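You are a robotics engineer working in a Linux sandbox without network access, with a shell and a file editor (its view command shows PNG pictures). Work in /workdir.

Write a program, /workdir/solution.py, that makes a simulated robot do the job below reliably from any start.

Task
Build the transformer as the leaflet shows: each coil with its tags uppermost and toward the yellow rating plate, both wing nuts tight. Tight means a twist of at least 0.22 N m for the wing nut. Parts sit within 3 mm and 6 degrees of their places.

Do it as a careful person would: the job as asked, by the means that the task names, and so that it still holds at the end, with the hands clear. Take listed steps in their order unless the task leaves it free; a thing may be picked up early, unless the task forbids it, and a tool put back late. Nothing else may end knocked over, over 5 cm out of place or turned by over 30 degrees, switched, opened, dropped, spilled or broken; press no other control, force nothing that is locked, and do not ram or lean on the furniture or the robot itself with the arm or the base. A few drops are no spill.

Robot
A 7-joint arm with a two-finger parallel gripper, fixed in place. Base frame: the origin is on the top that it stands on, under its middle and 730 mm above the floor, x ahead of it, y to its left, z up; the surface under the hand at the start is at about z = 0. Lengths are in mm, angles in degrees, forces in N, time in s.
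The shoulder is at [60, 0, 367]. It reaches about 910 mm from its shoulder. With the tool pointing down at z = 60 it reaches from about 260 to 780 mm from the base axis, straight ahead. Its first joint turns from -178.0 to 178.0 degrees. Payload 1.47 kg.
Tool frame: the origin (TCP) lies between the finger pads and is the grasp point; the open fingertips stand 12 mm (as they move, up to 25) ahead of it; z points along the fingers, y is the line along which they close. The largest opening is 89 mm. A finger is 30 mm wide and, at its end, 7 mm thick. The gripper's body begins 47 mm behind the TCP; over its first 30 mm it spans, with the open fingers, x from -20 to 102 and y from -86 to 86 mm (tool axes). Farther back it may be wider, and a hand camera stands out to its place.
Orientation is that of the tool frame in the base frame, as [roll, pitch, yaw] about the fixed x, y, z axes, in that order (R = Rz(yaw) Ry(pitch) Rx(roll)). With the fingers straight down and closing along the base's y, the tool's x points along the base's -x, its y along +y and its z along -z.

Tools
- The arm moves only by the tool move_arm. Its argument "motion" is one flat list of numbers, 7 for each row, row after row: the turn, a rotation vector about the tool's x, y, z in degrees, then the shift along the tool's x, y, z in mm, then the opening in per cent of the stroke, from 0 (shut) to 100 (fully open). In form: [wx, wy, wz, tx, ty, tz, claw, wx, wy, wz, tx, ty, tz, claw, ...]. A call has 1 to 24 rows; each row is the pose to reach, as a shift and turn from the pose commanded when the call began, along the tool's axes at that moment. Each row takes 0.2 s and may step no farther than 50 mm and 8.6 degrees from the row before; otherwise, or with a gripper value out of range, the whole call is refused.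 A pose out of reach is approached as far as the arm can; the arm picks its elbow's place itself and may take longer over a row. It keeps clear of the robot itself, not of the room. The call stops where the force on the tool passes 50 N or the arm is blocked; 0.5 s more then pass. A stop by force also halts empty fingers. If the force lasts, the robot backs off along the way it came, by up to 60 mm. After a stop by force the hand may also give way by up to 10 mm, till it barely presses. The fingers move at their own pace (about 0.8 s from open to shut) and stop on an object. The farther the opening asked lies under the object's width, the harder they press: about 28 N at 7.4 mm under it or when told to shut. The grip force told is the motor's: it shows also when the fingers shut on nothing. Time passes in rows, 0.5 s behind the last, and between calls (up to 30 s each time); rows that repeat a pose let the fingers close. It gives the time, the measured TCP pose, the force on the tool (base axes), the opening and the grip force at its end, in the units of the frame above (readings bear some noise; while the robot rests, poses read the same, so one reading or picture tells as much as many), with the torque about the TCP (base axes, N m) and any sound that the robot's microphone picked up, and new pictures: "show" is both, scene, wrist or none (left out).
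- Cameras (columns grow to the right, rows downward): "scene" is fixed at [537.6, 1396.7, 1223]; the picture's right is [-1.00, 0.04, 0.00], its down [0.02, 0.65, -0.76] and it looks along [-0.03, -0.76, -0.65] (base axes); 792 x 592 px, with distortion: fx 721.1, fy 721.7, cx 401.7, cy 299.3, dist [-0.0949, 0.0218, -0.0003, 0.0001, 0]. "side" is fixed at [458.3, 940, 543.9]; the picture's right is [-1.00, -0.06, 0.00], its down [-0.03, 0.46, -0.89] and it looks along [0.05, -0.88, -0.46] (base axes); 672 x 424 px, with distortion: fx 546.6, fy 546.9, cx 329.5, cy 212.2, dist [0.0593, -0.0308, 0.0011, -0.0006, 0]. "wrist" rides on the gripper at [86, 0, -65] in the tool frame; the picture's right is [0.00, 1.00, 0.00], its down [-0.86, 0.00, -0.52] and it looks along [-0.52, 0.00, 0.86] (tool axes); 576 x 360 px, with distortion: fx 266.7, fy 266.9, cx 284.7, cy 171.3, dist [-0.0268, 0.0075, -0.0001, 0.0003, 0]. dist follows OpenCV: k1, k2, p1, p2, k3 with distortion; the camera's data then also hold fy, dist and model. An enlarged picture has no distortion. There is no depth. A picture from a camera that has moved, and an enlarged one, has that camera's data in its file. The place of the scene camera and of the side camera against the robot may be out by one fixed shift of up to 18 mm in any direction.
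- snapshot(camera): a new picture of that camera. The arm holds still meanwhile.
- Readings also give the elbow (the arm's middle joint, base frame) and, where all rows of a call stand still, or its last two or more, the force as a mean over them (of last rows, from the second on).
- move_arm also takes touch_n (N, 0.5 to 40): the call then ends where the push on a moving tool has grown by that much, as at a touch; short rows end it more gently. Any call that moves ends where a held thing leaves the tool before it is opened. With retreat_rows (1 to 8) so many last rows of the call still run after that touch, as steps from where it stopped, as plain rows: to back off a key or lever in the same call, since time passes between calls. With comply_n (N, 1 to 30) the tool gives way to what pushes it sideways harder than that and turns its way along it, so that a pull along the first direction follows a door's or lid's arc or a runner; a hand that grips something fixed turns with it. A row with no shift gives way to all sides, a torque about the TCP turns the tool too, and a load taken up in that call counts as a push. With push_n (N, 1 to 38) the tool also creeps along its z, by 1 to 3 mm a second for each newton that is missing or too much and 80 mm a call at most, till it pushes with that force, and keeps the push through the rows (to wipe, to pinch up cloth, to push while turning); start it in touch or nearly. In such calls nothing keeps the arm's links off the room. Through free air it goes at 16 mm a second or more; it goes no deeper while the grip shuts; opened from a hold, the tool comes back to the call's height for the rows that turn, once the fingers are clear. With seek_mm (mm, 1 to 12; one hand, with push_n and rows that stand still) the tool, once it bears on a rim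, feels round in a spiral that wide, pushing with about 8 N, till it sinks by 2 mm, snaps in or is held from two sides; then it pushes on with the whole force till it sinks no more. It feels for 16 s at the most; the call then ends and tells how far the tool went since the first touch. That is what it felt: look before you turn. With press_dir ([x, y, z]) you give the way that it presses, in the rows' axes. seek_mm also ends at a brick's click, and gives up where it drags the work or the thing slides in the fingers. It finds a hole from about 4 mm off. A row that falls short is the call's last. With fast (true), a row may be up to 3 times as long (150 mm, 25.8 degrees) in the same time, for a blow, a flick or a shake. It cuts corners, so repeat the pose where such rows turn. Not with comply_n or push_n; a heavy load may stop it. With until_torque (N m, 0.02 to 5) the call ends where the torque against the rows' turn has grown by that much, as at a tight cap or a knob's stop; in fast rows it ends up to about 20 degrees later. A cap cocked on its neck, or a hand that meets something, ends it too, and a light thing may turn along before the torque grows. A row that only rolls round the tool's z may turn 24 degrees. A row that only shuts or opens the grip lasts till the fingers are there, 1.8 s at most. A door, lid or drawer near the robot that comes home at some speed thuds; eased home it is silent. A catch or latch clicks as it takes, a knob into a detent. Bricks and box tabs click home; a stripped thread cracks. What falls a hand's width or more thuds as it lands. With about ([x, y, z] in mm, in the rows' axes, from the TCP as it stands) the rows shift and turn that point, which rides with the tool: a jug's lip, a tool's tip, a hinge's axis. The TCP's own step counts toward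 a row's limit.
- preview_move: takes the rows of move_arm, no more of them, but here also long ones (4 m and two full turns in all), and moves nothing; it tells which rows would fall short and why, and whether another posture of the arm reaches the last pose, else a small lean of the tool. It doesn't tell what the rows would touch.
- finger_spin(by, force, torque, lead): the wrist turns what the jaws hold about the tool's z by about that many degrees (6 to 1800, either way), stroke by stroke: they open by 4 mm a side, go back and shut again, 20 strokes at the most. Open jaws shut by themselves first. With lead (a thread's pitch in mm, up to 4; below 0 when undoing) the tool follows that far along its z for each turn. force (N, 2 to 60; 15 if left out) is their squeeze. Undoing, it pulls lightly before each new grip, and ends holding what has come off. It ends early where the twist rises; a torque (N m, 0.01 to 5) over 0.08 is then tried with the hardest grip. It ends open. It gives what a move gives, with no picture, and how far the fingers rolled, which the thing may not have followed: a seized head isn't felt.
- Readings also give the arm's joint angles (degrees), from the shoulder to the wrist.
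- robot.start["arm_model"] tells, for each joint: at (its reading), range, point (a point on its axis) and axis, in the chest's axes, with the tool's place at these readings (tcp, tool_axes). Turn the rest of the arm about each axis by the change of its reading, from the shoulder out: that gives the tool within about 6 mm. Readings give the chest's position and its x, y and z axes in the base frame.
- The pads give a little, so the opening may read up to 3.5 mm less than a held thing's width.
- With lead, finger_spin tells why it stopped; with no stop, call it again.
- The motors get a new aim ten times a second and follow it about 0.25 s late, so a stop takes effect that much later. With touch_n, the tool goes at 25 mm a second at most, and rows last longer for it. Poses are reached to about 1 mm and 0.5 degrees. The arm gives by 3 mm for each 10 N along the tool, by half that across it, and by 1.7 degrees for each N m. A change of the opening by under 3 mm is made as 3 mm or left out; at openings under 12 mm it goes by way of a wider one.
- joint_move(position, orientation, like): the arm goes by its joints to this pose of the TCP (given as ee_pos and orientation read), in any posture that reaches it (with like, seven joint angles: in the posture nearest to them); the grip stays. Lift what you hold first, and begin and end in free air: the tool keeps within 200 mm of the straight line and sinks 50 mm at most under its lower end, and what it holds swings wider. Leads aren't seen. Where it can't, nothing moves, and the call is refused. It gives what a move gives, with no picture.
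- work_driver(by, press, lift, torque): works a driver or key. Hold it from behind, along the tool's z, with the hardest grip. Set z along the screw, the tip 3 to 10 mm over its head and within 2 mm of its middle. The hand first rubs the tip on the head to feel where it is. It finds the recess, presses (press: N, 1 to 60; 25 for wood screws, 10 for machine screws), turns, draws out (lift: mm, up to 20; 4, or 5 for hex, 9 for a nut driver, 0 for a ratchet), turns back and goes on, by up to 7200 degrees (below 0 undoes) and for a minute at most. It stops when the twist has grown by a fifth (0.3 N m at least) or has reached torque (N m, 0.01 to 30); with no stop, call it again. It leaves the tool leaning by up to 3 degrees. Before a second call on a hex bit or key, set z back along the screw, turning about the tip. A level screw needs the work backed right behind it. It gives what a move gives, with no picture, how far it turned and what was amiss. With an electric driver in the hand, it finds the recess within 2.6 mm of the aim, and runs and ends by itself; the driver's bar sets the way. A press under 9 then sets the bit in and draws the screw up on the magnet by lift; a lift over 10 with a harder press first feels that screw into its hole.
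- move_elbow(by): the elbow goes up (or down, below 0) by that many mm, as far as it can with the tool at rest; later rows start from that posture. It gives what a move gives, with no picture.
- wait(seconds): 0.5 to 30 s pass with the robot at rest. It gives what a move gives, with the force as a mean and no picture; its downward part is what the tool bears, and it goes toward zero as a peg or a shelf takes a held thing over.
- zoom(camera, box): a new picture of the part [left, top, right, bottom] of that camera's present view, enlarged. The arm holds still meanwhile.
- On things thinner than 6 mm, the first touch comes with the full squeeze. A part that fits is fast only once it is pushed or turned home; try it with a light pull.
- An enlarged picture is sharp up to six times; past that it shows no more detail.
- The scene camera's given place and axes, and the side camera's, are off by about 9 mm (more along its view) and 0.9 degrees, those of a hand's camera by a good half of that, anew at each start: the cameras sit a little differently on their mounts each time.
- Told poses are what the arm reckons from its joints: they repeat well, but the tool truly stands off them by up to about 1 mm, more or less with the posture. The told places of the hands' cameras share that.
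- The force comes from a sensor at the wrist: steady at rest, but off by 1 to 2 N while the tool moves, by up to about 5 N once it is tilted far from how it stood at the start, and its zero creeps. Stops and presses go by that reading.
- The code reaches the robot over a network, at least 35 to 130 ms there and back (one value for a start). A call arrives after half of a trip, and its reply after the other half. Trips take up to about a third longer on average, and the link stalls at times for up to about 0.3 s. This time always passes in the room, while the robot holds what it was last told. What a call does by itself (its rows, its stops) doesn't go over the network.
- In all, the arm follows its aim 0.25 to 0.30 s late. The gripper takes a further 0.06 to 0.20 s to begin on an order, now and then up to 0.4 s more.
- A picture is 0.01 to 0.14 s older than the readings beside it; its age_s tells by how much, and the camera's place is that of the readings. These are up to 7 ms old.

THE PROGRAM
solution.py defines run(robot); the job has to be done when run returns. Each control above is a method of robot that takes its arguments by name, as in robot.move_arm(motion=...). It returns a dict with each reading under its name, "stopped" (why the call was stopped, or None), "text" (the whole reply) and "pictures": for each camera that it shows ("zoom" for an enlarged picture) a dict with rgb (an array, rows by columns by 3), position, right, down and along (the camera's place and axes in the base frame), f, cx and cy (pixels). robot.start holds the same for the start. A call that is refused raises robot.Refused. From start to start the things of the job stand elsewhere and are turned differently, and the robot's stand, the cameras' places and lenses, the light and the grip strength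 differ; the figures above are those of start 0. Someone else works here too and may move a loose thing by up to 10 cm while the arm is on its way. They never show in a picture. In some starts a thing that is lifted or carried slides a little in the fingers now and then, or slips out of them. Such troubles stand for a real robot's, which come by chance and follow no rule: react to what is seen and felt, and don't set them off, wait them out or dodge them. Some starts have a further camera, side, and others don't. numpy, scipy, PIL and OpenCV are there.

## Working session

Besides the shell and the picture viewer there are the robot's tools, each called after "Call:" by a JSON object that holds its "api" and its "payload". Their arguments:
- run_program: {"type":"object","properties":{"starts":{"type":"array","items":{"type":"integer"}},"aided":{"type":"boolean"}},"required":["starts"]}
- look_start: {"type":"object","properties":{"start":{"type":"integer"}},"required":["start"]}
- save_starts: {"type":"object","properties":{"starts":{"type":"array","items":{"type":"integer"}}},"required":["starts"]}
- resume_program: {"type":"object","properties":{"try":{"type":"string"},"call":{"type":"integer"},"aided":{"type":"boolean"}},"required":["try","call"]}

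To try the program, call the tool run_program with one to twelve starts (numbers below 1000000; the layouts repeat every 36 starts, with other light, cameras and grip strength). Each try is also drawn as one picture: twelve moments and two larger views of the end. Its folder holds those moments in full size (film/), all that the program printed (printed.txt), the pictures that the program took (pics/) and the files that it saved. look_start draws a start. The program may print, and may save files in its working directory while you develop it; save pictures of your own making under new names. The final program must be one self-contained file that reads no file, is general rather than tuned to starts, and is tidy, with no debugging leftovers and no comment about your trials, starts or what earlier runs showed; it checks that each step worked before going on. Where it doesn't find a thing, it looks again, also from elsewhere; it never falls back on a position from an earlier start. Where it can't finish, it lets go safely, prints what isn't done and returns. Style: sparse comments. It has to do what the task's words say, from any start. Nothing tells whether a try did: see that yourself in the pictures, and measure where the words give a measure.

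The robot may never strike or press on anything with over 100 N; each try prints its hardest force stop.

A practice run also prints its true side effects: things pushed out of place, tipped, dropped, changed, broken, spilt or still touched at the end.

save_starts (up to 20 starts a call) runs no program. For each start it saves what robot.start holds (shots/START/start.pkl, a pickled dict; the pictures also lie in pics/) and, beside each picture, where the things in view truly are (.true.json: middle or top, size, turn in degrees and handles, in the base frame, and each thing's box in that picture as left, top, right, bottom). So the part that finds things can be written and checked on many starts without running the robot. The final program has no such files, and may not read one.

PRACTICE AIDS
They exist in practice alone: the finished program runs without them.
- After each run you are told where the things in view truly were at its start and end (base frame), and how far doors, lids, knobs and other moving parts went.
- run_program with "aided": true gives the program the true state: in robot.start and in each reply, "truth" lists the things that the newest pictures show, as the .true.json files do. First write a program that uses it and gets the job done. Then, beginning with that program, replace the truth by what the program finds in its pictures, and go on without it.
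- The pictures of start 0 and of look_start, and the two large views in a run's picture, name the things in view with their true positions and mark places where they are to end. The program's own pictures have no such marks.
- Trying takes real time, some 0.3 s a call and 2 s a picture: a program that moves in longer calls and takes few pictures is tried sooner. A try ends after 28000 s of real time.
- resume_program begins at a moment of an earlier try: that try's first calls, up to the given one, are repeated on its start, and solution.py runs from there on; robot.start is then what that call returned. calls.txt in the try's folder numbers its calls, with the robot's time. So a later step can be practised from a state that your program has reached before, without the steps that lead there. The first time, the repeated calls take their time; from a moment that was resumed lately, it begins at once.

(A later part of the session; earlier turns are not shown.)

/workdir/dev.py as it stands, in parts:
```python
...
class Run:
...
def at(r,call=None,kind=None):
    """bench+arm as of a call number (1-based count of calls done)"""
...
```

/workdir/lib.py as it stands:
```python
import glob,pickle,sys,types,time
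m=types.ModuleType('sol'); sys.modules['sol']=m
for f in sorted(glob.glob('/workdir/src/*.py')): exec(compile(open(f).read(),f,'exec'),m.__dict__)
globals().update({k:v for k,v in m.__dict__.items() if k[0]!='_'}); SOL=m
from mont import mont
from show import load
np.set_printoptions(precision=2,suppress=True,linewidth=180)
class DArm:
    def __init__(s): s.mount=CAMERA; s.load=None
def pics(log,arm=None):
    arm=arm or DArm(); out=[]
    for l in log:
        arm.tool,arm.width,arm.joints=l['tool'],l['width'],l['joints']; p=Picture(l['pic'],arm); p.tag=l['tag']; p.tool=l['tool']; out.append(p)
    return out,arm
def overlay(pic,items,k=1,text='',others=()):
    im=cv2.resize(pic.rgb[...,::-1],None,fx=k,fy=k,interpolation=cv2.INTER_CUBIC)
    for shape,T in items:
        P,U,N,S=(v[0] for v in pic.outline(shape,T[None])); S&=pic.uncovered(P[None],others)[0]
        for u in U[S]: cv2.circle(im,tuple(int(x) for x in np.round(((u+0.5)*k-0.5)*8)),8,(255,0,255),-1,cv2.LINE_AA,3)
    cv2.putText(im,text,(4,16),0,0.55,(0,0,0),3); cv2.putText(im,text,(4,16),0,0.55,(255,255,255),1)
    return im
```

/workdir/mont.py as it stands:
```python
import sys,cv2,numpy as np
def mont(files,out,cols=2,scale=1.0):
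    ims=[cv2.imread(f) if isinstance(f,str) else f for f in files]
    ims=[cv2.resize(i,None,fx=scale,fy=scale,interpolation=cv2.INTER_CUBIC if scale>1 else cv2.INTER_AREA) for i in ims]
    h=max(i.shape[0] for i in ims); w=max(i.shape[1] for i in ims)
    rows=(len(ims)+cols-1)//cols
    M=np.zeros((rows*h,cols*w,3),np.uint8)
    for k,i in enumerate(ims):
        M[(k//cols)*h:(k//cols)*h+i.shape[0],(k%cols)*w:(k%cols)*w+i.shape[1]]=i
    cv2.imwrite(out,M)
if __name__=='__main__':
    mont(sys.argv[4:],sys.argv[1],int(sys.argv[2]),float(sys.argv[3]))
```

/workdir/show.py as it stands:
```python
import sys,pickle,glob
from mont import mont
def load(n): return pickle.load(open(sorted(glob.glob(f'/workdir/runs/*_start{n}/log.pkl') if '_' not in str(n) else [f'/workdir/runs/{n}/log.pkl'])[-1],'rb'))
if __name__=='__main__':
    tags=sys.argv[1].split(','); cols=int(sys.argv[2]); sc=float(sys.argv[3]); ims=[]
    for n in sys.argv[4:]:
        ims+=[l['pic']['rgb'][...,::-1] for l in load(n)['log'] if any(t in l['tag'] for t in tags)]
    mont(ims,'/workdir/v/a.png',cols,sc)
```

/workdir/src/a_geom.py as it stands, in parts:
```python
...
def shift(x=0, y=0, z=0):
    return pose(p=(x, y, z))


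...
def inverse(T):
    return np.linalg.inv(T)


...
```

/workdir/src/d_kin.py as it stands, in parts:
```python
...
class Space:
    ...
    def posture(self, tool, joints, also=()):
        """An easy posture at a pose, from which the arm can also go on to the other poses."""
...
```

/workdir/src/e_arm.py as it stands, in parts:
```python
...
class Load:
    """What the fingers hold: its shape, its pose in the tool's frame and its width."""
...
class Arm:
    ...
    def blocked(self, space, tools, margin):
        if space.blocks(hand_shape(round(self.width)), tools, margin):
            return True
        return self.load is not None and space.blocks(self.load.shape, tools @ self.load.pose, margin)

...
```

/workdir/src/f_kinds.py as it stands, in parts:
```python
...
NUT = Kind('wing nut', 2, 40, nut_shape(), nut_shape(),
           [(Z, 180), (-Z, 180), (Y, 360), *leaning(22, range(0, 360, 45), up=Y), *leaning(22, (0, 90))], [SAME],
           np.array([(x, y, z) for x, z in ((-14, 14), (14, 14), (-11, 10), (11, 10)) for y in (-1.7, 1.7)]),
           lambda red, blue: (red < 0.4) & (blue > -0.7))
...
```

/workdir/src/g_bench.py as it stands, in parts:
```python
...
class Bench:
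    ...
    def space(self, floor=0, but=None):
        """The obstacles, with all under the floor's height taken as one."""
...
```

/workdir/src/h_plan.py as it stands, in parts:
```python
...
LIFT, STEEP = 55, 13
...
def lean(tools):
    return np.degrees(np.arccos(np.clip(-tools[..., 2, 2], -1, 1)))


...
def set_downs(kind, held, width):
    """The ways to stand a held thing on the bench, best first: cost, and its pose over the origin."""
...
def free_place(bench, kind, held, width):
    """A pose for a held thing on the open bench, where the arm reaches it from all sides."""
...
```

```bash
cd /workdir && cat src/c_vision.py; cat dev_tail.py; cat lg.sh; cat dev.py | head -80
```

```text
# ---------------------------------------------------------------- vision

DIRECTIONS = 12


class Edges:
    """Gradients of a picture's log colours, at a coarser scale."""

    def __init__(self, rgb, shrink):
        small = cv2.resize(rgb.astype(np.float32), None, fx=1 / shrink, fy=1 / shrink,
                           interpolation=cv2.INTER_AREA)
        small = np.log(cv2.GaussianBlur(small, (0, 0), 0.8) + 20)
        self.x, self.y = cv2.Sobel(small, -1, 1, 0) / 8, cv2.Sobel(small, -1, 0, 1) / 8
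        self.size = np.hypot(norm(self.x), norm(self.y))
        self.shrink, self.faint = shrink, max(0.018, 2.5 * float(np.quantile(self.size, 0.4)))

    def cells(self, pixels):
        return (pixels + 0.5) / self.shrink - 0.5

    def strength(self, response):
        """From 0 for none to 1 for a clear edge."""
        square = np.maximum(response, 0) ** 2
        return square / (square + self.faint ** 2)

    def profiles(self, pixels, normals, steps):
        """The response to edges along a line across each pixel."""
        probes = (self.cells(pixels)[:, None] + steps[:, None] * normals[:, None]).astype(np.float32)
        x, y = (cv2.remap(g, probes, None, cv2.INTER_LINEAR) for g in (self.x, self.y))
        nx, ny = normals.T[:, :, None, None]
        return norm(x * nx + y * ny) - norm(x * ny - y * nx)

    def maps(self):
        """For each direction, how near each cell is to such an edge, from 0 to 100."""
        maps = []
        for a in np.arange(DIRECTIONS) * np.pi / DIRECTIONS:
            c, s = np.float32(np.cos(a)), np.float32(np.sin(a))
            found = self.strength(norm(self.x * c + self.y * s) - 1.5 * norm(self.x * s - self.y * c))
            maps.append(65 * cv2.GaussianBlur(cv2.dilate(found, None), (0, 0), 0.8) + 35 * found)
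        return np.array(maps).astype(np.uint8)


class Picture:
    """An undistorted picture of the wrist camera."""

    def __init__(self, data, arm):
        self.rgb, self.focal = data['rgb'], data['f']
        self.centre = np.array([data['cx'], data['cy']])
        self.arm, self.tool, self.joints = arm, arm.tool, arm.joints
        self.covers = [(finger_shape(round(arm.width) + 3 * (arm.load is not None)), arm.tool)]
        self.levels = {}

    @property
    def camera(self):
        return self.tool @ self.arm.mount

    def project(self, points):
        seen = apply(inverse(self.camera), points)
        return self.centre + self.focal * seen[..., :2] / np.maximum(seen[..., 2:], 1)

    def rays(self, pixels):
        flat = (pixels - self.centre) / self.focal
        return np.concatenate([flat, np.ones_like(flat[..., :1])], -1) @ self.camera[:3, :3].T

    def locate(self, pixels, height):
        """Where the pixels' rays meet level planes."""
        eye, rays = self.camera[:3, 3], self.rays(pixels)
        return eye + rays * ((height - eye[2]) / np.minimum(rays[..., 2], -0.05))[..., None]

    def grain(self, point):
        """The size of a pixel at a point."""
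        return max(apply(inverse(self.camera), point)[2], 1) / self.focal

    def inside(self, pixels):
        return ((pixels > 3) & (pixels < np.array(self.rgb.shape[1::-1]) - 4)).all(-1)

    def edges(self, grain, point):
        """The edges at a scale whose cells are about this large at a point."""
        level = max(round(3 * np.log2(grain / self.grain(point))), 0)
        if level not in self.levels:
            self.levels[level] = Edges(self.rgb, 2 ** (level / 3))
        return self.levels[level]

    def uncovered(self, points, others=(), margin=1):
        """Which points lie in the picture, and behind neither the fingers nor the others."""
        flat, eye = points.reshape(-1, 3), self.camera[:3, 3]
        shown, rays = self.inside(self.project(flat)), unit(flat - eye)
        for shape, T in (*self.covers, *others):
            middle = apply(T, shape.middle) - eye
            near = shown & (middle @ middle - (rays @ middle) ** 2 < (shape.radius + margin) ** 2)
            if near.any():
                back = inverse(T)
                shown[near] = ~shape.hides(apply(back, eye)[None], apply(back, flat[near])[None], -margin)[0]
        return shown.reshape(points.shape[:-1])

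    def tint(self, points):
        """Logs of red over green and of blue over green at the points that are in view."""
        pixels = self.project(points[self.uncovered(points)]).round().astype(int)
        colours = np.log(self.rgb[pixels[:, 1], pixels[:, 0]] + 5.0)
        return (colours[:, ::2] - colours[:, 1:2]).T

    def outline(self, shape, poses):
        """A shape's edge points at each pose, their pixels and normals, and which face the eye."""
        eyes = apply(inverse(poses), self.camera[:3, 3])
        local = shape.outline(eyes)
        points = apply(poses, local)
        pixels = self.project(points)
        along = unit(self.project(apply(poses, local + 0.1 * shape.tangents)) - pixels)
        slant = np.abs((unit(local - eyes[:, None]) * shape.tangents).sum(-1))
        shown = (slant < 0.97) & ~shape.hides(eyes, local, 0.2)
        return points, pixels, along[..., ::-1] * (-1, 1), shown

    def visible(self, shape, T, others):
        points, pixels, normals, shown = (v[0] for v in self.outline(shape, T[None]))
        shown &= self.uncovered(points, others)
        return points[shown], pixels[shown], normals[shown], shape.weights[shown]

    def measure(self, shape, T, reach, others=()):
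        """Finds the nearest edge for each model point.

        Gives the points, the normals of the planes through the eye and those edges, and
        the edges' strengths.
        """
        points, pixels, normals, _ = self.visible(shape, T, others)
        if not len(points):
            return points, points, np.zeros(0)
        edges = self.edges(max(reach / 7, 0.2), points.mean(0))
        limit = max(reach / self.grain(points.mean(0)) / edges.shrink, 2)
        steps = np.arange(-int(limit) - 1, int(limit) + 2)
        response = edges.profiles(pixels, normals, steps)
        before, here, after = response[:, :-2], response[:, 1:-1], response[:, 2:]
        peaks = (here > before) & (here >= after)
        offsets = steps[1:-1] + peaks * (before - after) / np.minimum(before - 2 * here + after, -1e-9) / 2
        strengths = peaks * edges.strength(here) * np.exp(-2 * (offsets / limit) ** 2)
        best = np.arange(len(points)), strengths.argmax(1)
        pixels = pixels + edges.shrink * offsets[best][:, None] * normals
        planes = np.cross(self.rays(pixels), self.rays(pixels + normals[:, ::-1] * (-1, 1)))
        return points, unit(planes), strengths[best]

    def evidence(self, shape, T, others=()):
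        """The length of a pose's edges that the picture bears out, and their length in view."""
        points, pixels, normals, worth = self.visible(shape, T, others)
        if not len(points):
            return np.zeros(2)
        grain, edges = self.grain(points.mean(0)), self.edges(0.15 + shape.step / 8, points.mean(0))
        response = edges.profiles(pixels, normals, np.arange(-6, 7))
        here = response[:, 5:8].max(1)
        found = edges.strength(here) * np.clip(here / np.maximum(response[:, 3:10].max(1), 1e-6), 0, 1) ** 2
        apart = pixels[:, None] - pixels
        across = np.abs((apart * normals).sum(-1)) / edges.shrink
        twins = np.maximum(1 - norm(apart) * grain / shape.step, 0) * (across < 2) * (normals @ normals.T) ** 4
        lengths = worth * shape.step / twins.sum(1)
        return np.array([found @ lengths, lengths.sum()])

    def sweep(self, shape, poses, reach, grain, others=()):
        """Slides the outline of each pose over the picture; gives the best places and scores."""
        middles = apply(poses, shape.middle)
        edges = self.edges(grain, middles.mean(0))
        m = int(reach / self.grain(middles.mean(0)) / edges.shrink) + 1
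        maps = np.pad(edges.maps, ((0, 0), (m, m + 1), (m, m + 1)))
        windows = sliding_window_view(maps, (2 * m + 1, 2 * m + 1), axis=(1, 2))
        points, pixels, normals, shown = self.outline(shape.thinned(240), poses)
        places, which = np.unique((points[shown] // 4).astype(np.int64) @ (1, 1 << 12, 1 << 24),
                                  return_index=True, return_inverse=True)[1:]
        shown[shown] = self.uncovered(points[shown][places], others)[which]
        shown &= self.inside(pixels)
        bins = np.round(heading(np.moveaxis(normals, -1, 0)) * DIRECTIONS / 180).astype(int) % DIRECTIONS
        cells = edges.cells(pixels).round().astype(int)
        scores, slides = np.zeros(len(poses)), np.zeros((len(poses), 2))
        for i, use in enumerate(shown):
            sums = windows[bins[i, use], cells[i, use, 1], cells[i, use, 0]].sum(0, np.uint16)
            scores[i] = sums.max() / 100 / (use.sum() + 15)
            slides[i] = np.unravel_index(sums.argmax(), sums.shape)[::-1]
        moved = poses.copy()
        pixels = self.project(middles) + (slides - m) * edges.shrink
        moved[:, :3, 3] += self.locate(pixels, middles[:, 2]) - middles
        return moved, scores

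    def peaks(self, values, apart, count):
        """The pixels where a map of the picture is highest, best first."""
        rows, columns = np.nonzero((values == cv2.dilate(values, np.ones((apart, apart)))) & (values > 0))
        return np.c_[columns, rows][np.argsort(-values[rows, columns])[:count]].astype(float)

    def yellow_spots(self):
        red, green, blue = np.log(cv2.GaussianBlur(self.rgb.astype(np.float32), (0, 0), 3) + 15).transpose(2, 0, 1)
        return self.locate(self.peaks(green - blue - 1.5 * np.abs(red - green) - 0.1, 25, 8), 8)

    def busy_spots(self, known):
        """Places where edges run in several directions, and no known thing hides the bench."""
        height, width = self.rgb.shape[:2]
        grid = np.stack(np.meshgrid(np.arange(1.5, width, 4), np.arange(1.5, height, 4)), -1)
        free = self.uncovered(self.locate(grid, BOARD_TOP + 6), known, 4).astype(np.float32)
        free = cv2.resize(cv2.erode(free, None), None, fx=4, fy=4)[:height, :width]
        edges = self.edges(0.01, self.locate(self.centre, 0))
        weight = free * edges.strength(edges.size / 1.5) / (edges.size + 1e-6) ** 2
        xx, xy, yy = (cv2.GaussianBlur((a * b).sum(-1) * weight, (0, 0), 6)
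                      for a, b in itertools.combinations_with_replacement((edges.x, edges.y), 2))
        lesser = (xx + yy - np.hypot(xx - yy, 2 * xy)) / 2
        return self.locate(self.peaks(lesser - 0.025, 21, 40), BOARD_TOP + 6)


def nudged(T, about, change):
    """A pose turned about a point by change[:3] (radians), then shifted by change[3:6]."""
    return shift(*(about + change[3:6])) @ pose(from_rotvec(np.degrees(change[:3]))) @ shift(*-about) @ T


def weights(picture, point, strengths, misses, reach):
    grain = picture.grain(point)
    return strengths / (0.4 + grain) ** 2 / (1 + (misses / (0.3 * reach + grain / 2)) ** 2)


def fit(shape, T, pictures, slack, others=(), reaches=(4, 3, 2, 1.5, 1, 1), axes=np.eye(3)):
    """Refines a pose; the slack tells how far it may turn and shift along the axes.

    Gives the pose as each picture has it, for they differ a little with the arm's posture.
    """
    first, count = T, len(pictures)
    drift = [min(0.03 + 0.03 * norm((p.joints - pictures[-1].joints)[:6]),
                 0.4 + 0.004 * norm(p.camera[:3, 3] - T[:3, 3])) for p in pictures]
    stiffness = np.diag(np.r_[np.radians(slack[:3]), slack[3:], np.repeat(drift, 3)] ** -2.0)
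    for part in (np.s_[:3, :3], np.s_[3:6, 3:6]):
        stiffness[part] = axes @ stiffness[part] @ axes.T
    offsets = np.zeros((count, 3))
    for reach in reaches:
        middle = apply(T, shape.middle)
        strayed = np.r_[np.radians(rotvec(T[:3, :3] @ first[:3, :3].T)),
                        middle - apply(first, shape.middle), offsets.ravel()]
        normal, pull = stiffness.copy(), -stiffness @ strayed
        for k, picture in enumerate(pictures):
            points, planes, strengths = picture.measure(shape, shift(*offsets[k]) @ T, reach, others)
            misses = ((points - picture.camera[:3, 3]) * planes).sum(1)
            J = np.c_[np.cross(points - middle, planes), planes, np.kron(np.eye(count)[k], planes)]
            weighted = J.T * weights(picture, middle, strengths, misses, reach)
            normal += weighted @ J
            pull -= weighted @ misses
        change = np.linalg.solve(normal, pull)
        T, offsets = nudged(T, middle, change), offsets + change[6:].reshape(-1, 3)
    return np.array([shift(*offset) @ T for offset in offsets])


def judge(shape, T, picture, others=()):
    """A pose's merit (edges borne out against edges missed), and the share that is borne out."""
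    found, length = picture.evidence(shape, T, others)
    return np.array([found - 0.4 * length, found / (length + 20)])


def calibrate(arm, shape, pictures, poses):
    """Finds how the camera sits on the hand from views of a thing that stands level on the bench.

    The poses are the thing's as each picture alone has it; gives its true pose.
    """
    T = shift(*np.mean(poses, 0)[:2, 3]) @ turn(2, heading(poses[-1][:3, 0]))
    slack = np.r_[np.radians((0.1, 0.1, 9)), 99, 99, 0.2, np.radians((0.6, 0.6, 0.5)), 6, 6, 6]
    stiffness, told = slack ** -2.0, arm.mount
    for reach in (2, 3, 2, 2, 1.5, 1.5, 1, 1, 1):
        off = inverse(told) @ arm.mount
        strayed = np.r_[np.radians(rotvec(swing(Z, T[:3, 2]))), 0, 0, T[2, 3],
                        np.radians(rotvec(off[:3, :3])), off[:3, 3]]
        normal, pull = np.diag(stiffness), -stiffness * strayed
        for picture, seen in zip(pictures, poses):
            points, planes, strengths = picture.measure(shape, seen, reach)
            R, eye = picture.camera[:3, :3], picture.camera[:3, 3]
            trust = weights(picture, T[:3, 3], strengths, ((points - eye) * planes).sum(1), reach)
            points = apply(T @ inverse(seen), points)
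            J = np.c_[np.cross(points - T[:3, 3], planes), planes,
                      -np.cross(points - eye, planes) @ R, -planes @ R]
            normal += (J.T * trust) @ J
            pull -= (J.T * trust) @ ((points - eye) * planes).sum(1)
        change = np.linalg.solve(normal, pull)
        T = nudged(T, T[:3, 3], change[:6])
        arm.mount = arm.mount @ nudged(np.eye(4), np.zeros(3), change[6:])
        poses = [T] * len(pictures)
    return T




# ======================= development logging
import pickle, time, traceback
np.set_printoptions(precision=1, suppress=True, linewidth=170)
DEV = dict(calls=[], events=[], truth={}, pics=[])
_file = open('debug.txt', 'w')
def say(*a):
    print(f"[{len(DEV['calls'])} {DEV.get('t',0):.0f}s]", *a, file=_file, flush=True)
T0 = [0]
class _Robot:
    def __init__(s, r): s.r = r; s.start = r.start; s.Refused = r.Refused
    def __getattr__(s, name):
        f = getattr(s.r, name)
        def call(**k):
            try: rep = f(**k)
            except s.Refused as e:
                say('REFUSED', name, str(e)[:200], np.array(k.get('like', ())), [c[2]['joint angles'] for c in DEV['calls'] if 'joint angles' in c[2]][-1:]); raise
            if rep.get('time_s', 0) > T0[0] + 1300: raise SystemError('dev time limit')
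            DEV['t'] = rep.get('time_s', DEV.get('t', 0))
            DEV['calls'].append((name, k, {a: b for a, b in rep.items() if a != 'pictures'}))
            if rep.get('stopped') or 'sound' in rep or 'heard' in rep.get('text', ''): say('  stop:', name, str(rep.get('stopped'))[:70], rep.get('sound', ''), np.array(rep.get('force', ())))
            return rep
        return call
LAST = [None]
_pinit = Picture.__init__
def _init(self, data, arm):
    _pinit(self, data, arm); self.index = len(DEV['pics']); LAST[0] = self
    DEV['pics'].append(dict(call=len(DEV['calls']), tool=arm.tool, width=arm.width, joints=arm.joints, mount=arm.mount, load=arm.load is not None, f=data['f'], cx=data['cx'], cy=data['cy'],
                            png=cv2.imencode('.png', data['rgb'])[1]))
Picture.__init__ = _init
def show(t):
    if t is None: return 'None'
    up = t.pose[2, :3]
    return f"{t.kind.name} {t.middle} tilt {angle(t.pose[:3,2],Z):.0f} yaw {heading(t.pose[:3,0]):.0f} m{t.merit:.0f} s{t.share:.2f} p{[p.index for p in t.pictures]}"
def pack(t): return None if t is None else dict(kind=t.kind.name, pose=t.pose, merit=t.merit, share=t.share, pics=[p.index for p in t.pictures])
_add = Bench.add
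def add(self, thing):
    r = _add(self, thing); say('add' if r else 'rej', show(thing)); DEV['events'].append(('add' if r else 'rej', pack(thing), len(DEV['pics']) - 1)); return r
Bench.add = add
def traced(cls, name, before=None, after=None):
    f = getattr(cls, name)
    def g(self, *a, **k):
        if before: say(name, before(self, *a, **k))
        try: r = f(self, *a, **k)
        except Trouble as e:
            if not hasattr(e, 'told'): say(name, 'TROUBLE', e); e.told = 1; DEV['events'].append(('state', state(getattr(self, 'bench', self)), len(DEV['calls']))); print('TROUBLE', name, e)
            raise
        if after: say(name, '->', after(self, r, *a, **k))
        return r
    setattr(cls, name, g)
def state(b): return dict(core=b.core, room=b.room, leaflet=b.leaflet, boards=dict(b.boards), things=[pack(t) for t in b.things], built=[(k.name, s) for k, s in b.built], mount=b.arm.mount, joints=b.arm.joints)
def _explored(b, r):
    DEV['explored'] = state(b)
    print(f"explored t={DEV['t']:.0f} pics={len(DEV['pics'])} things={len(b.things)} boards={len(b.boards)} leaflet={b.leaflet is not None}")
    return '\n   '.join(['', *map(show, b.things)])
traced(Bench, 'spot_core', after=lambda b, r: show(r))
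traced(Bench, 'find_core', after=lambda b, r: (b.core[:3, 3], heading(b.core[:3, 0]), (inverse(CAMERA) @ b.arm.mount)[:3, 3]))
traced(Bench, 'fixture', after=lambda b, r, s, P, p: (p.index, None if r is None else ((inverse(b.room) @ r)[:3, 3], heading((inverse(b.room) @ r)[:3, 0]), judge(s, r, p, [o for o in b.bodies() if o[0] is not s]))))
traced(Bench, 'look_at', after=lambda b, r, *a: (r, a))
traced(Bench, 'review', before=lambda b, *a, **k: len(DEV['pics']))
traced(Bench, 'explore', after=_explored)
def G(g): return None if g is None else f"cost {g.cost:.0f} {'push' if g.pinch is None else 'XYZ'[g.pinch.axis.argmax()]} lean {lean(g.tool):.0f} tcp {g.tool[:3,3]} open {g.opening} slant {g.slant}"
def H(j): return None if j.arm.load is None else f"held {j.held[:3,3]} rot {rotvec(j.held[:3,:3] @ np.round(j.held[:3,:3]).T) if abs(np.linalg.det(np.round(j.held[:3,:3]))-1)<.1 else j.held[2,:3]} w {j.arm.width}"
def _st(j, *a): DEV['events'].append(('state', state(j.bench), len(DEV['calls']))); return ''
traced(Job, 'install', before=lambda j, s: f"======== {s.kind.name} {s.x} {s.z}" + _st(j))
traced(Job, 'choose', after=lambda j, r, s: f"{show(r[0])} {G(r[1])}")
traced(Job, 'approach', after=lambda j, r, *a: G(r[1]))
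traced(Job, 'take', after=lambda j, r, *a: H(j))
_mh = Job.measure_hold
def mh(j):
    before = j.held if j.arm.load is not None else None
    r = _mh(j); p = LAST[0]
    DEV['events'].append(('held', dict(kind=j.kind.name, before=before, after=j.held), p.index))
    say('hold', r, H(j), 'moved', np.array(gap(before, j.held)), f's{judge(j.kind.shape, j.arm.tool @ j.held, p)[1]:.2f} p{p.index}'); return r
Job.measure_hold = mh
_fc = Bench.follow_core
def fc(b, held=()):
    before = b.core; r = _fc(b, held); p = LAST[0]; DEV['events'].append(('core', b.core, p.index))
    say('core', r, b.core[:3, 3], f"{heading(b.core[:3,0]):.1f} d {b.core[:3,3]-before[:3,3]} s{judge(CORE.shape, b.core, p, [*held, *b.stack()])[1]:.2f} p{p.index}"); return r
Bench.follow_core = fc
traced(Job, 'lower', after=lambda j, r, *a: f"short {r:.1f} z {j.arm.tool[2,3]:.1f} F {j.arm.force}")
traced(Job, 'slide_on', before=lambda j, s, slide: f"slide {slide} lean {lean(j.arm.tool):.0f} off {(inverse(j.bench.core) @ j.arm.tool @ j.held)[:3,3] - (s.x,0,0)}", after=lambda j, r, *a: r)
traced(Job, 'start_nut', before=lambda j: f"off {(inverse(j.bench.core) @ j.arm.tool @ j.held)[:3,3]} J7 {j.arm.joints[6]}", after=lambda j, r: (r, j.arm.tool[:3, 3], j.arm.force))
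traced(Job, 'feel_down', after=lambda j, r, h, rest, s: f'{r} z {j.arm.tool[2,3]-h:.1f} F {j.arm.force-rest}')
traced(Job, 'relax', before=lambda j, rest: f"z {j.arm.tool[:3,3]} F {j.arm.force - rest} M {j.arm.moment[2]} J7 {j.arm.joints[6]} w {j.arm.width}")
traced(Job, 'tighten', after=lambda j, r: (j.arm.tool[:3, 3], [c[2]['moment'][2] for c in DEV['calls'][-8:]]))
traced(Job, 'put_on', after=lambda j, r, s: r)
traced(Job, 'set_down', after=lambda j, r: j.last_place)
traced(Job, 'check_seated', after=lambda j, r, s: f"{j.seen[0][:3,3]} {rotvec(j.seen[0][:3,:3])} m{j.seen[1][0]:.0f} s{j.seen[1][1]:.2f} p{LAST[0].index}")
traced(Bench, 'look_about', before=lambda b, near: ([k.name for k in b.missing()], near))
traced(Job, 'advance')
traced(Job, 'recover')
#MORE
_run = run
def run(robot):
    t0 = time.time(); T0[0] = robot.start['time_s']
    try: _run(_Robot(robot))
    except Exception:
        say(traceback.format_exc()); print(traceback.format_exc()[-200:])
    finally:
        print(f"t={DEV.get('t',0):.0f} real={time.time()-t0:.0f} cpu={time.process_time():.0f} calls={len(DEV['calls'])}")
        pickle.dump(DEV, open('dev.pkl', 'wb'))
#!/bin/sh
# compact log: lg.sh run [from-pattern]
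sed -n "/${2:-install ====}/,\$p" runs/$1/debug.txt | grep -v '^  \(File\|  \)' | grep -v 'review \|^$' | awk '!/ hold True/ || ($0 !~ /moved \[[01]\.[0-9 ] +[01]\./)' | grep -v ' core True\| take -> \| put_on -> True\| slide_on -> True\|lower -> short -\?0\.\| approach -> ' | cut -c1-${3:-190}
from lib import *
import glob
KN={k.name:k for k in (*KINDS,CORE)}
class Run:
    def __init__(s,tag):
        s.dir=sorted(glob.glob(f'/workdir/runs/{tag}' if '_' in str(tag) else f'/workdir/runs/*_start{tag}'))[-1]
        s.D=pickle.load(open(s.dir+'/dev.pkl','rb')); s.cache={}
    def pic(s,i,mount=None,load=False):
        d=s.D['pics'][i]; a=DArm(); a.load=True if load or d.get('load') else None; a.tool,a.width,a.joints=d['tool'],d['width'],d['joints']; a.mount=s.D.get('explored',d)['mount'] if mount is None else mount
        p=Picture(dict(rgb=cv2.imdecode(d['png'],1),f=d['f'],cx=d['cx'],cy=d['cy']),a); p.index=i%len(s.D['pics']); return p
    def thing(s,t): return Thing(KN[t['kind']],t['pose'],[s.pic(i) for i in t['pics']],t['merit'],t['share'])
    def bench(s,st=None,pictures=True):
        st=st or s.D['explored']; a=DArm(); a.mount=st['mount']; a.joints=st['joints']; b=Bench(a)
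        b.core,b.room,b.leaflet,b.boards=st['core'],st['room'],st['leaflet'],dict(st['boards'])
        b.things=[s.thing(t) if pictures else Thing(KN[t['kind']],t['pose'],[],t['merit'],t['share']) for t in st['things']]; b.built=[(KN[k],T) for k,T in st['built']]; return b
def show(t):
    if t is None: return 'None'
    return f"{t.kind.name} {t.middle.round(1)} tilt {angle(t.pose[:3,2],Z):.0f} yaw {heading(t.pose[:3,0]):.0f} m{t.merit:.0f} s{t.share:.2f}"
def crop(pic,thing,k=1,text=''):
    return overlay(pic,[thing.body],k,text)
def at(r,call=None,kind=None):
    """bench+arm as of a call number (1-based count of calls done)"""
    D=r.D; call=call or len(D['calls'])
    st=[e for e in D['events'] if e[0]=='state' and e[2]<=call][-1][1]; b=r.bench(st,pictures=False)
    rep=[c[2] for c in D['calls'][:call] if 'ee_pos' in c[2]][-1]
    a=Arm.__new__(Arm); a.mount=st['mount']; a.opening=0; a.load=None; a.refused=[]; a.note(rep); b.arm=a
    if kind:
        h=[e for e in D['events'] if e[0]=='held' and D['pics'][e[2]]['call']<=call][-1]; a.load=Load(kind.shape,h[1]['after'],a.width)
        m=apply(a.tool@a.load.pose,kind.shape.middle); b.things.remove(min((t for t in b.things if t.kind is kind),key=lambda t:norm((t.middle-m)[:2])))
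    return b,a

TN={'collar':'fibre collar','yoke':'laminated yoke','strap':'clamp strap','core':'transformer core'}
def truth_err(r,i,kind,T):
    """error of a pose against the truth logged with picture i: middle, tilt"""
    c=r.D['calls'][r.D['pics'][i]['call']-1][2].get('truth',[]); m=apply(T,kind.shape.middle)
    c=[t for t in c if t['name']==TN.get(kind.name,kind.name)]
    if not c: return np.full(3,np.nan),np.nan
    t=min(c,key=lambda t:norm(np.array(t['centre'])-m)); tl=angle(T[:3,2],Z)
    return m-t['centre'],min(abs(tl-t['tilt']),abs(180-tl-t['tilt']))
```

```bash
cd /workdir && grep -v '^  \(File\|  \)' runs/019_start11/debug.txt | sed -n '1,32p;45,75p' | cut -c1-200; python - <<'E'
import pickle
D=pickle.load(open('runs/019_start11/dev.pkl','rb'))
for i,c in enumerate(D['calls'][104:152],105):
    r=c[2]; print(i,c[0],{k:v for k,v in c[1].items() if k!='motion'},len(c[1].get('motion',[]))//7,r.get('time_s'),r.get('moment'),r.get('width'),r.get('joint angles',[0])[-1],r.get('force'))
E
```

```text
[0 0s] install ======== wing nut -36 133.5
[0 0s] choose -> wing nut [  93.1 -205.8   19.4] tilt 0 yaw 38 m86 s0.80 p[] cost 25 Y lean 0 tcp [  93.1 -205.8   44.4] open 29 slant 0
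[6 503s] add wing nut [  93.  -207.1   19.6] tilt 1 yaw 37 m67 s0.77 p[0]
[6 503s] review 1
[8 506s] approach -> cost 25 Y lean 0 tcp [  93.  -207.1   44.6] open 29 slant 0
[9 509s] lower -> short -0.2 z 44.4 F [0.2 0.  0.5]
[16 514s] hold True held [ 1.1  0.  33.8] rot [-0.   0.3  0. ] w 4.0 moved [1.7 0.2] s0.59 p3
[16 514s] take -> held [ 1.1  0.  33.8] rot [-0.   0.3  0. ] w 4.0
[16 514s] put_on -> False
[25 527s] hold True held [ 1.5  0.  33.9] rot [-0.   1.4  0. ] w 4.0 moved [0.4 1.1] s0.62 p4
[27 532s]   stop: move_arm stopped in row 10: the force on the tool changed by as much as was ask  [0.3 0.2 0.7]
[27 532s] lower -> short 1.4 z 35.8 F [0.3 0.2 0.7]
[30 535s] add wing nut [380.7 307.8  10.6] tilt 0 yaw 59 m72 s0.80 p[5]
[30 535s] set_down -> [381.3 309.7   1.9]
[30 535s] choose -> wing nut [380.7 307.8  10.6] tilt 0 yaw 59 m72 s0.80 p[5] cost 3 Y lean 0 tcp [380.7 307.8  35.6] open 29 slant 0
[33 540s] add wing nut [380.6 308.4  10.7] tilt 1 yaw 60 m73 s0.80 p[5, 6]
[33 540s] review 7
[35 542s] approach -> cost 3 Y lean 0 tcp [380.6 308.4  35.7] open 29 slant 0
[36 545s] lower -> short -0.2 z 35.5 F [0.3 0.1 0.1]
[40 548s] hold True held [-0.2  0.  35.2] rot [-0.   0.1  0. ] w 4.0 moved [0.1 0.1] s0.65 p9
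[40 548s] take -> held [-0.2  0.  35.2] rot [-0.   0.1  0. ] w 4.0
[43 553s] hold True held [-0.2  0.  35.2] rot [-0.  0.  0.] w 4.0 moved [0.  0.1] s0.63 p10
[44 553s] core True [374.4 -20.8   0.1] -135.5 d [-0.3  0.4 -0.1] s0.78 p11
[46 555s] hold True held [-0.4  0.  35.3] rot [ 0.  -1.3 -0. ] w 4.0 moved [0.3 1.3] s0.59 p12
[47 555s] core True [374.9 -20.8   0. ] -135.3 d [ 0.5  0.  -0.1] s0.86 p13
[50 558s] start_nut off [-36.1   0.7 143.4] J7 -133.7
[51 560s]   stop: move_arm stopped in row 9: the force on the tool changed by as much as was aske  [ 0.6 -0.5  0.4]
[51 560s] lower -> short 3.2 z 174.9 F [ 0.6 -0.5  0.4]
[54 568s] relax z [401.    4.5 174. ] F [ 1.3 -0.2 -5.5] M -0.02 J7 132.2 w 4.0
[55 569s] start_nut -> (True, array([401.1,   4.6, 174. ]), array([ 0.2,  0.1, -2.9]))
[55 569s] put_on -> True
[59 578s] relax z [399.7   3.5 174. ] F [-3.1 -2.6  0.8] M 0.03 J7 132.7 w 4.0
[150 725s] tighten -> (array([400.4,   4.4, 170.2]), [0.26, 0.35, 0.25, 0.44, 0.27, 0.45, 0.38, -0.22])
[153 728s] check_seated -> [0.4 0.1 0.9] [ 1.6 -1.  46.7] m50 s0.71 p14
[153 728s] install ======== wing nut 36 133.5
[153 728s] choose -> wing nut [583.6 355.2   7.6] tilt 89 yaw 101 m78 s0.75 p[] cost 153 X lean 15 tcp [596.6 357.7  28.9] open 52 slant 0
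[156 734s] add wing nut [580.9 353.8   7.5] tilt 90 yaw 101 m91 s0.81 p[15]
[156 734s] review 16
[158 738s] approach -> cost 150 X lean 15 tcp [593.9 356.3  28.7] open 52 slant 0
[159 741s] lower -> short 0.2 z 28.9 F [0.5 0.1 0.6]
[163 744s] hold True held [-19.1   0.2  27.3] rot [-0.2 14.9 -0.1] w 38.1 moved [0.9 0.3] s0.79 p18
[163 744s] take -> held [-19.1   0.2  27.3] rot [-0.2 14.9 -0.1] w 38.1
[163 744s] put_on -> False
[164 746s] set_down TROUBLE no way with the part
[165 747s] set_down TROUBLE no way with the part
[166 749s] set_down TROUBLE no way with the part
[167 750s] set_down TROUBLE no way with the part
[168 751s] set_down TROUBLE no way with the part
[169 752s] set_down TROUBLE no way with the part
[170 754s] set_down TROUBLE no way with the part
[171 755s] set_down TROUBLE no way with the part
[172 756s] set_down TROUBLE no way with the part
[173 757s] set_down TROUBLE no way with the part
[174 759s] set_down TROUBLE no way with the part
[175 760s] set_down TROUBLE no way with the part
[176 761s] set_down TROUBLE no way with the part
[177 763s] set_down TROUBLE no way with the part
[177 763s] Traceback (most recent call last):
<run_path>.GiveUp: the wing nut would not go on

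105 move_arm {} 3 673.1 [0.13, -0.08, -0.01] 4.0 132.5 [-0.2, -0.2, 0.4]
106 move_arm {} 2 674.5 [0.04, 0.09, 0.0] 49.3 133.2 [0.4, -0.4, 0.5]
107 move_arm {} 8 676.7 [0.02, 0.06, 0.0] 49.3 -44.7 [0.4, -0.1, 0.3]
108 move_arm {} 2 678.3 [-0.02, 0.08, -0.04] 4.0 -44.7 [-1.0, -1.1, 0.6]
109 move_arm {'until_torque': 0.1} 12 680.9 [0.02, 0.11, -0.12] 4.0 53.7 [0.3, 0.2, 0.7]
110 move_arm {} 2 682.0 [-0.02, 0.07, -0.06] 4.0 53.6 [0.3, 0.0, 0.5]
111 move_arm {} 2 683.0 [0.01, 0.06, 0.14] 4.0 55.0 [0.6, -0.2, 0.4]
112 move_arm {} 2 684.0 [0.01, 0.06, 0.05] 4.0 55.2 [0.3, -0.2, 0.8]
113 move_arm {} 2 685.0 [0.0, 0.07, 0.13] 4.0 56.9 [0.6, -0.3, 0.5]
114 move_arm {} 2 686.0 [0.01, 0.08, 0.08] 4.0 57.0 [0.5, -0.2, 0.4]
115 move_arm {} 2 687.1 [0.03, 0.07, 0.14] 4.0 59.0 [0.3, -0.4, 0.6]
116 move_arm {} 2 688.1 [0.0, 0.05, 0.06] 4.0 59.2 [0.1, -0.3, 0.8]
117 move_arm {} 2 689.1 [0.03, 0.07, 0.15] 4.0 60.7 [0.5, -0.4, 0.5]
118 move_arm {} 2 690.1 [0.05, 0.1, 0.1] 4.0 60.9 [0.4, -0.2, 0.8]
119 move_arm {} 2 691.1 [0.04, 0.09, 0.13] 4.0 63.0 [0.4, -0.2, 0.4]
120 move_arm {} 2 692.2 [-0.01, 0.08, 0.11] 4.0 63.1 [0.7, -0.3, 0.4]
121 move_arm {} 2 693.2 [0.04, 0.1, 0.19] 4.0 64.5 [0.5, -0.3, 0.7]
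122 move_arm {} 2 694.2 [0.02, 0.1, 0.09] 4.0 64.7 [0.5, -1.0, 0.7]
123 move_arm {} 2 695.2 [0.03, 0.09, 0.17] 4.0 66.6 [0.6, -0.5, 0.4]
124 move_arm {} 2 696.2 [0.03, 0.1, 0.11] 4.0 66.7 [1.0, -0.6, 0.3]
125 move_arm {} 2 697.3 [-0.04, 0.05, 0.24] 4.0 68.4 [0.7, -0.5, 0.5]
126 move_arm {} 2 698.3 [0.07, 0.1, 0.13] 4.0 68.5 [0.6, -0.3, 0.6]
127 move_arm {} 2 699.3 [0.08, 0.11, 0.2] 4.0 70.6 [0.5, -0.5, 0.7]
128 move_arm {} 2 700.3 [-0.04, 0.07, 0.16] 4.0 70.7 [0.7, -0.3, 0.4]
129 move_arm {} 2 701.3 [-0.03, 0.06, 0.28] 4.0 72.4 [0.5, -0.3, 0.4]
130 move_arm {} 2 702.4 [0.11, 0.12, 0.21] 4.0 72.4 [0.6, -0.1, 0.5]
131 move_arm {} 2 703.4 [-0.07, 0.07, 0.28] 4.4 74.3 [0.6, -0.8, 0.5]
132 move_arm {} 2 704.4 [-0.02, 0.1, 0.2] 4.0 74.4 [0.5, -0.1, 0.7]
133 move_arm {} 2 705.4 [0.07, 0.11, 0.23] 4.4 76.1 [0.4, -0.8, 0.8]
134 move_arm {} 3 706.6 [0.12, 0.11, 0.14] 4.0 76.2 [0.4, -0.6, 0.8]
135 move_arm {} 2 708.2 [-0.01, 0.11, 0.0] 48.8 76.8 [0.5, -0.1, 0.5]
136 move_arm {} 8 710.5 [-0.02, 0.09, -0.01] 48.8 -100.8 [0.5, 0.0, 0.5]
137 move_arm {} 2 712.1 [-0.13, 0.06, 0.07] 4.0 -100.9 [1.2, -0.8, 0.5]
138 move_arm {'until_torque': 0.1} 12 713.0 [-0.15, 0.05, -0.28] 4.0 -98.6 [0.7, 0.0, 0.6]
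139 move_arm {} 2 714.0 [0.23, 0.13, -0.13] 4.0 -98.8 [0.5, 0.5, 0.7]
140 move_arm {} 2 715.0 [0.22, 0.12, 0.35] 4.4 -97.7 [0.3, -0.5, 0.8]
141 move_arm {} 2 716.0 [0.11, 0.11, 0.3] 4.0 -97.5 [0.4, 0.0, 0.8]
142 move_arm {} 2 717.1 [-0.16, 0.06, 0.42] 4.4 -95.8 [0.7, 0.1, 0.5]
143 move_arm {} 2 718.1 [0.26, 0.15, 0.26] 4.0 -95.5 [0.4, -0.8, 1.0]
144 move_arm {} 2 719.1 [0.05, 0.12, 0.35] 4.4 -93.8 [0.6, -0.5, 0.9]
145 move_arm {} 2 720.1 [-0.26, 0.07, 0.25] 4.4 -93.7 [1.0, -0.6, 0.6]
146 move_arm {} 2 721.1 [-0.23, 0.05, 0.44] 4.4 -91.9 [0.7, -0.2, 0.5]
147 move_arm {} 2 722.1 [0.13, 0.11, 0.27] 4.4 -91.6 [0.7, -1.1, 0.6]
148 move_arm {} 2 723.2 [-0.14, 0.07, 0.45] 4.4 -89.9 [0.7, 0.1, 0.4]
149 move_arm {} 2 724.2 [0.0, 0.1, 0.38] 4.4 -89.7 [0.6, 0.4, 0.6]
150 move_arm {} 1 725.0 [0.2, 0.13, -0.22] 4.0 -90.7 [0.7, 1.0, 0.6]
151 move_arm {} 2 726.2 [0.01, 0.13, 0.01] 9.9 -91.3 [0.6, -0.1, 0.3]
152 move_arm {} 3 727.5 [-0.02, 0.1, 0.01] 9.9 -90.7 [0.5, 0.0, 0.3]
```

```bash
cd /workdir && cat lib.py | head -40; cat > /tmp/n1.py <<'E'
import sys; sys.path.insert(0,'/workdir')
from dev import *
r=Run('019_start11')
print([t for t in r.D['calls'][151][2].get('truth',[]) if 'nut' in t['name']], [ [t for t in c[2].get('truth',[]) if 'nut' in t['name']] for c in r.D['calls'][152:153]])
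b,a=at(r,163)
h=[e for e in r.D['events'] if e[0]=='held'][-1][1]['after']
a.load=Load(NUT.shape,h,38)
b.things=[t for t in b.things if t.kind is not NUT]
print(set_downs(NUT,h,38))
place=free_place(b,NUT,h,38); tool=place@inverse(h); print(place,tool,lean(tool))
sp=b.space(45); up=shift(z=LIFT)@tool
print(a.blocked(sp,up,0), sp.posture(up,a.joints,[tool]), b.space().posture(up,a.joints,[tool]))
E
python /tmp/n1.py
```

```text
import glob,pickle,sys,types,time
m=types.ModuleType('sol'); sys.modules['sol']=m
for f in sorted(glob.glob('/workdir/src/*.py')): exec(compile(open(f).read(),f,'exec'),m.__dict__)
globals().update({k:v for k,v in m.__dict__.items() if k[0]!='_'}); SOL=m
from mont import mont
from show import load
np.set_printoptions(precision=2,suppress=True,linewidth=180)
class DArm:
    def __init__(s): s.mount=CAMERA; s.load=None
def pics(log,arm=None):
    arm=arm or DArm(); out=[]
    for l in log:
        arm.tool,arm.width,arm.joints=l['tool'],l['width'],l['joints']; p=Picture(l['pic'],arm); p.tag=l['tag']; p.tool=l['tool']; out.append(p)
    return out,arm
def overlay(pic,items,k=1,text='',others=()):
    im=cv2.resize(pic.rgb[...,::-1],None,fx=k,fy=k,interpolation=cv2.INTER_CUBIC)
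    for shape,T in items:
        P,U,N,S=(v[0] for v in pic.outline(shape,T[None])); S&=pic.uncovered(P[None],others)[0]
        for u in U[S]: cv2.circle(im,tuple(int(x) for x in np.round(((u+0.5)*k-0.5)*8)),8,(255,0,255),-1,cv2.LINE_AA,3)
    cv2.putText(im,text,(4,16),0,0.55,(0,0,0),3); cv2.putText(im,text,(4,16),0,0.55,(255,255,255),1)
    return im
[{'name': 'wing nut', 'centre': [582.0, 354.0, 8.0], 'size': [38.0, 15.0, 21.0], 'yaw': 101.0, 'tilt': 90, 'foot_top_z': [0.0, 15.0]}, {'name': 'wing nut', 'centre': [400.0, 4.0, 144.0], 'size': [38.0, 15.0, 21.0], 'yaw': -88.0, 'tilt': 0, 'foot_top_z': [133.0, 154.0]}] [[{'name': 'wing nut', 'centre': [582.0, 354.0, 8.0], 'size': [38.0, 15.0, 21.0], 'yaw': 101.0, 'tilt': 90, 'foot_top_z': [0.0, 15.0]}, {'name': 'wing nut', 'centre': [400.0, 4.0, 144.0], 'size': [38.0, 15.0, 21.0], 'yaw': -88.0, 'tilt': 0, 'foot_top_z': [133.0, 154.0]}]]
[(np.float64(132.04032784622862), array([[ 1.  ,  0.  ,  0.  , -0.01],
       [ 0.  ,  0.98, -0.17,  1.82],
       [-0.  ,  0.17,  0.98,  1.8 ],
       [ 0.  ,  0.  ,  0.  ,  1.  ]])), (np.float64(139.04032784622862), array([[ 1.  ,  0.  ,  0.  , -0.01],
       [ 0.  ,  0.94, -0.34,  3.59],
       [-0.  ,  0.34,  0.94,  3.07],
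       [ 0.  ,  0.  ,  0.  ,  1.  ]])), (np.float64(206.95994883466346), array([[ 1. ,  0. ,  0. ,  0. ],
       [ 0. ,  0. , -1. , 10.5],
       [ 0. ,  1. ,  0. ,  8. ],
       [ 0. ,  0. ,  0. ,  1. ]])), (np.float64(213.95994883466344), array([[ 1.  ,  0.  ,  0.  , -0.02],
       [ 0.  ,  0.17, -0.98, 10.34],
       [-0.  ,  0.98,  0.17,  7.89],
       [ 0.  ,  0.  ,  0.  ,  1.  ]])), (np.float64(224.0400511653365), array([[ 1.  ,  0.  ,  0.  , -0.04],
       [ 0.  ,  0.34, -0.94,  9.87],
       [-0.  ,  0.94,  0.34,  7.55],
       [ 0.  ,  0.  ,  0.  ,  1.  ]]))]
[[ -0.87   0.49  -0.09 382.29]
 [ -0.5   -0.85   0.15 308.48]
 [ -0.     0.17   0.98   1.8 ]
 [  0.     0.     0.     1.  ]] [[ -0.21   0.86  -0.46 390.58]
 [  0.36   0.5    0.78 293.94]
 [  0.91  -0.    -0.42  30.64]
 [  0.     0.     0.     1.  ]] 65.13442615409538
False None [  -0.45   43.01   16.95  119.84   59.37   62.29 -156.  ]
```

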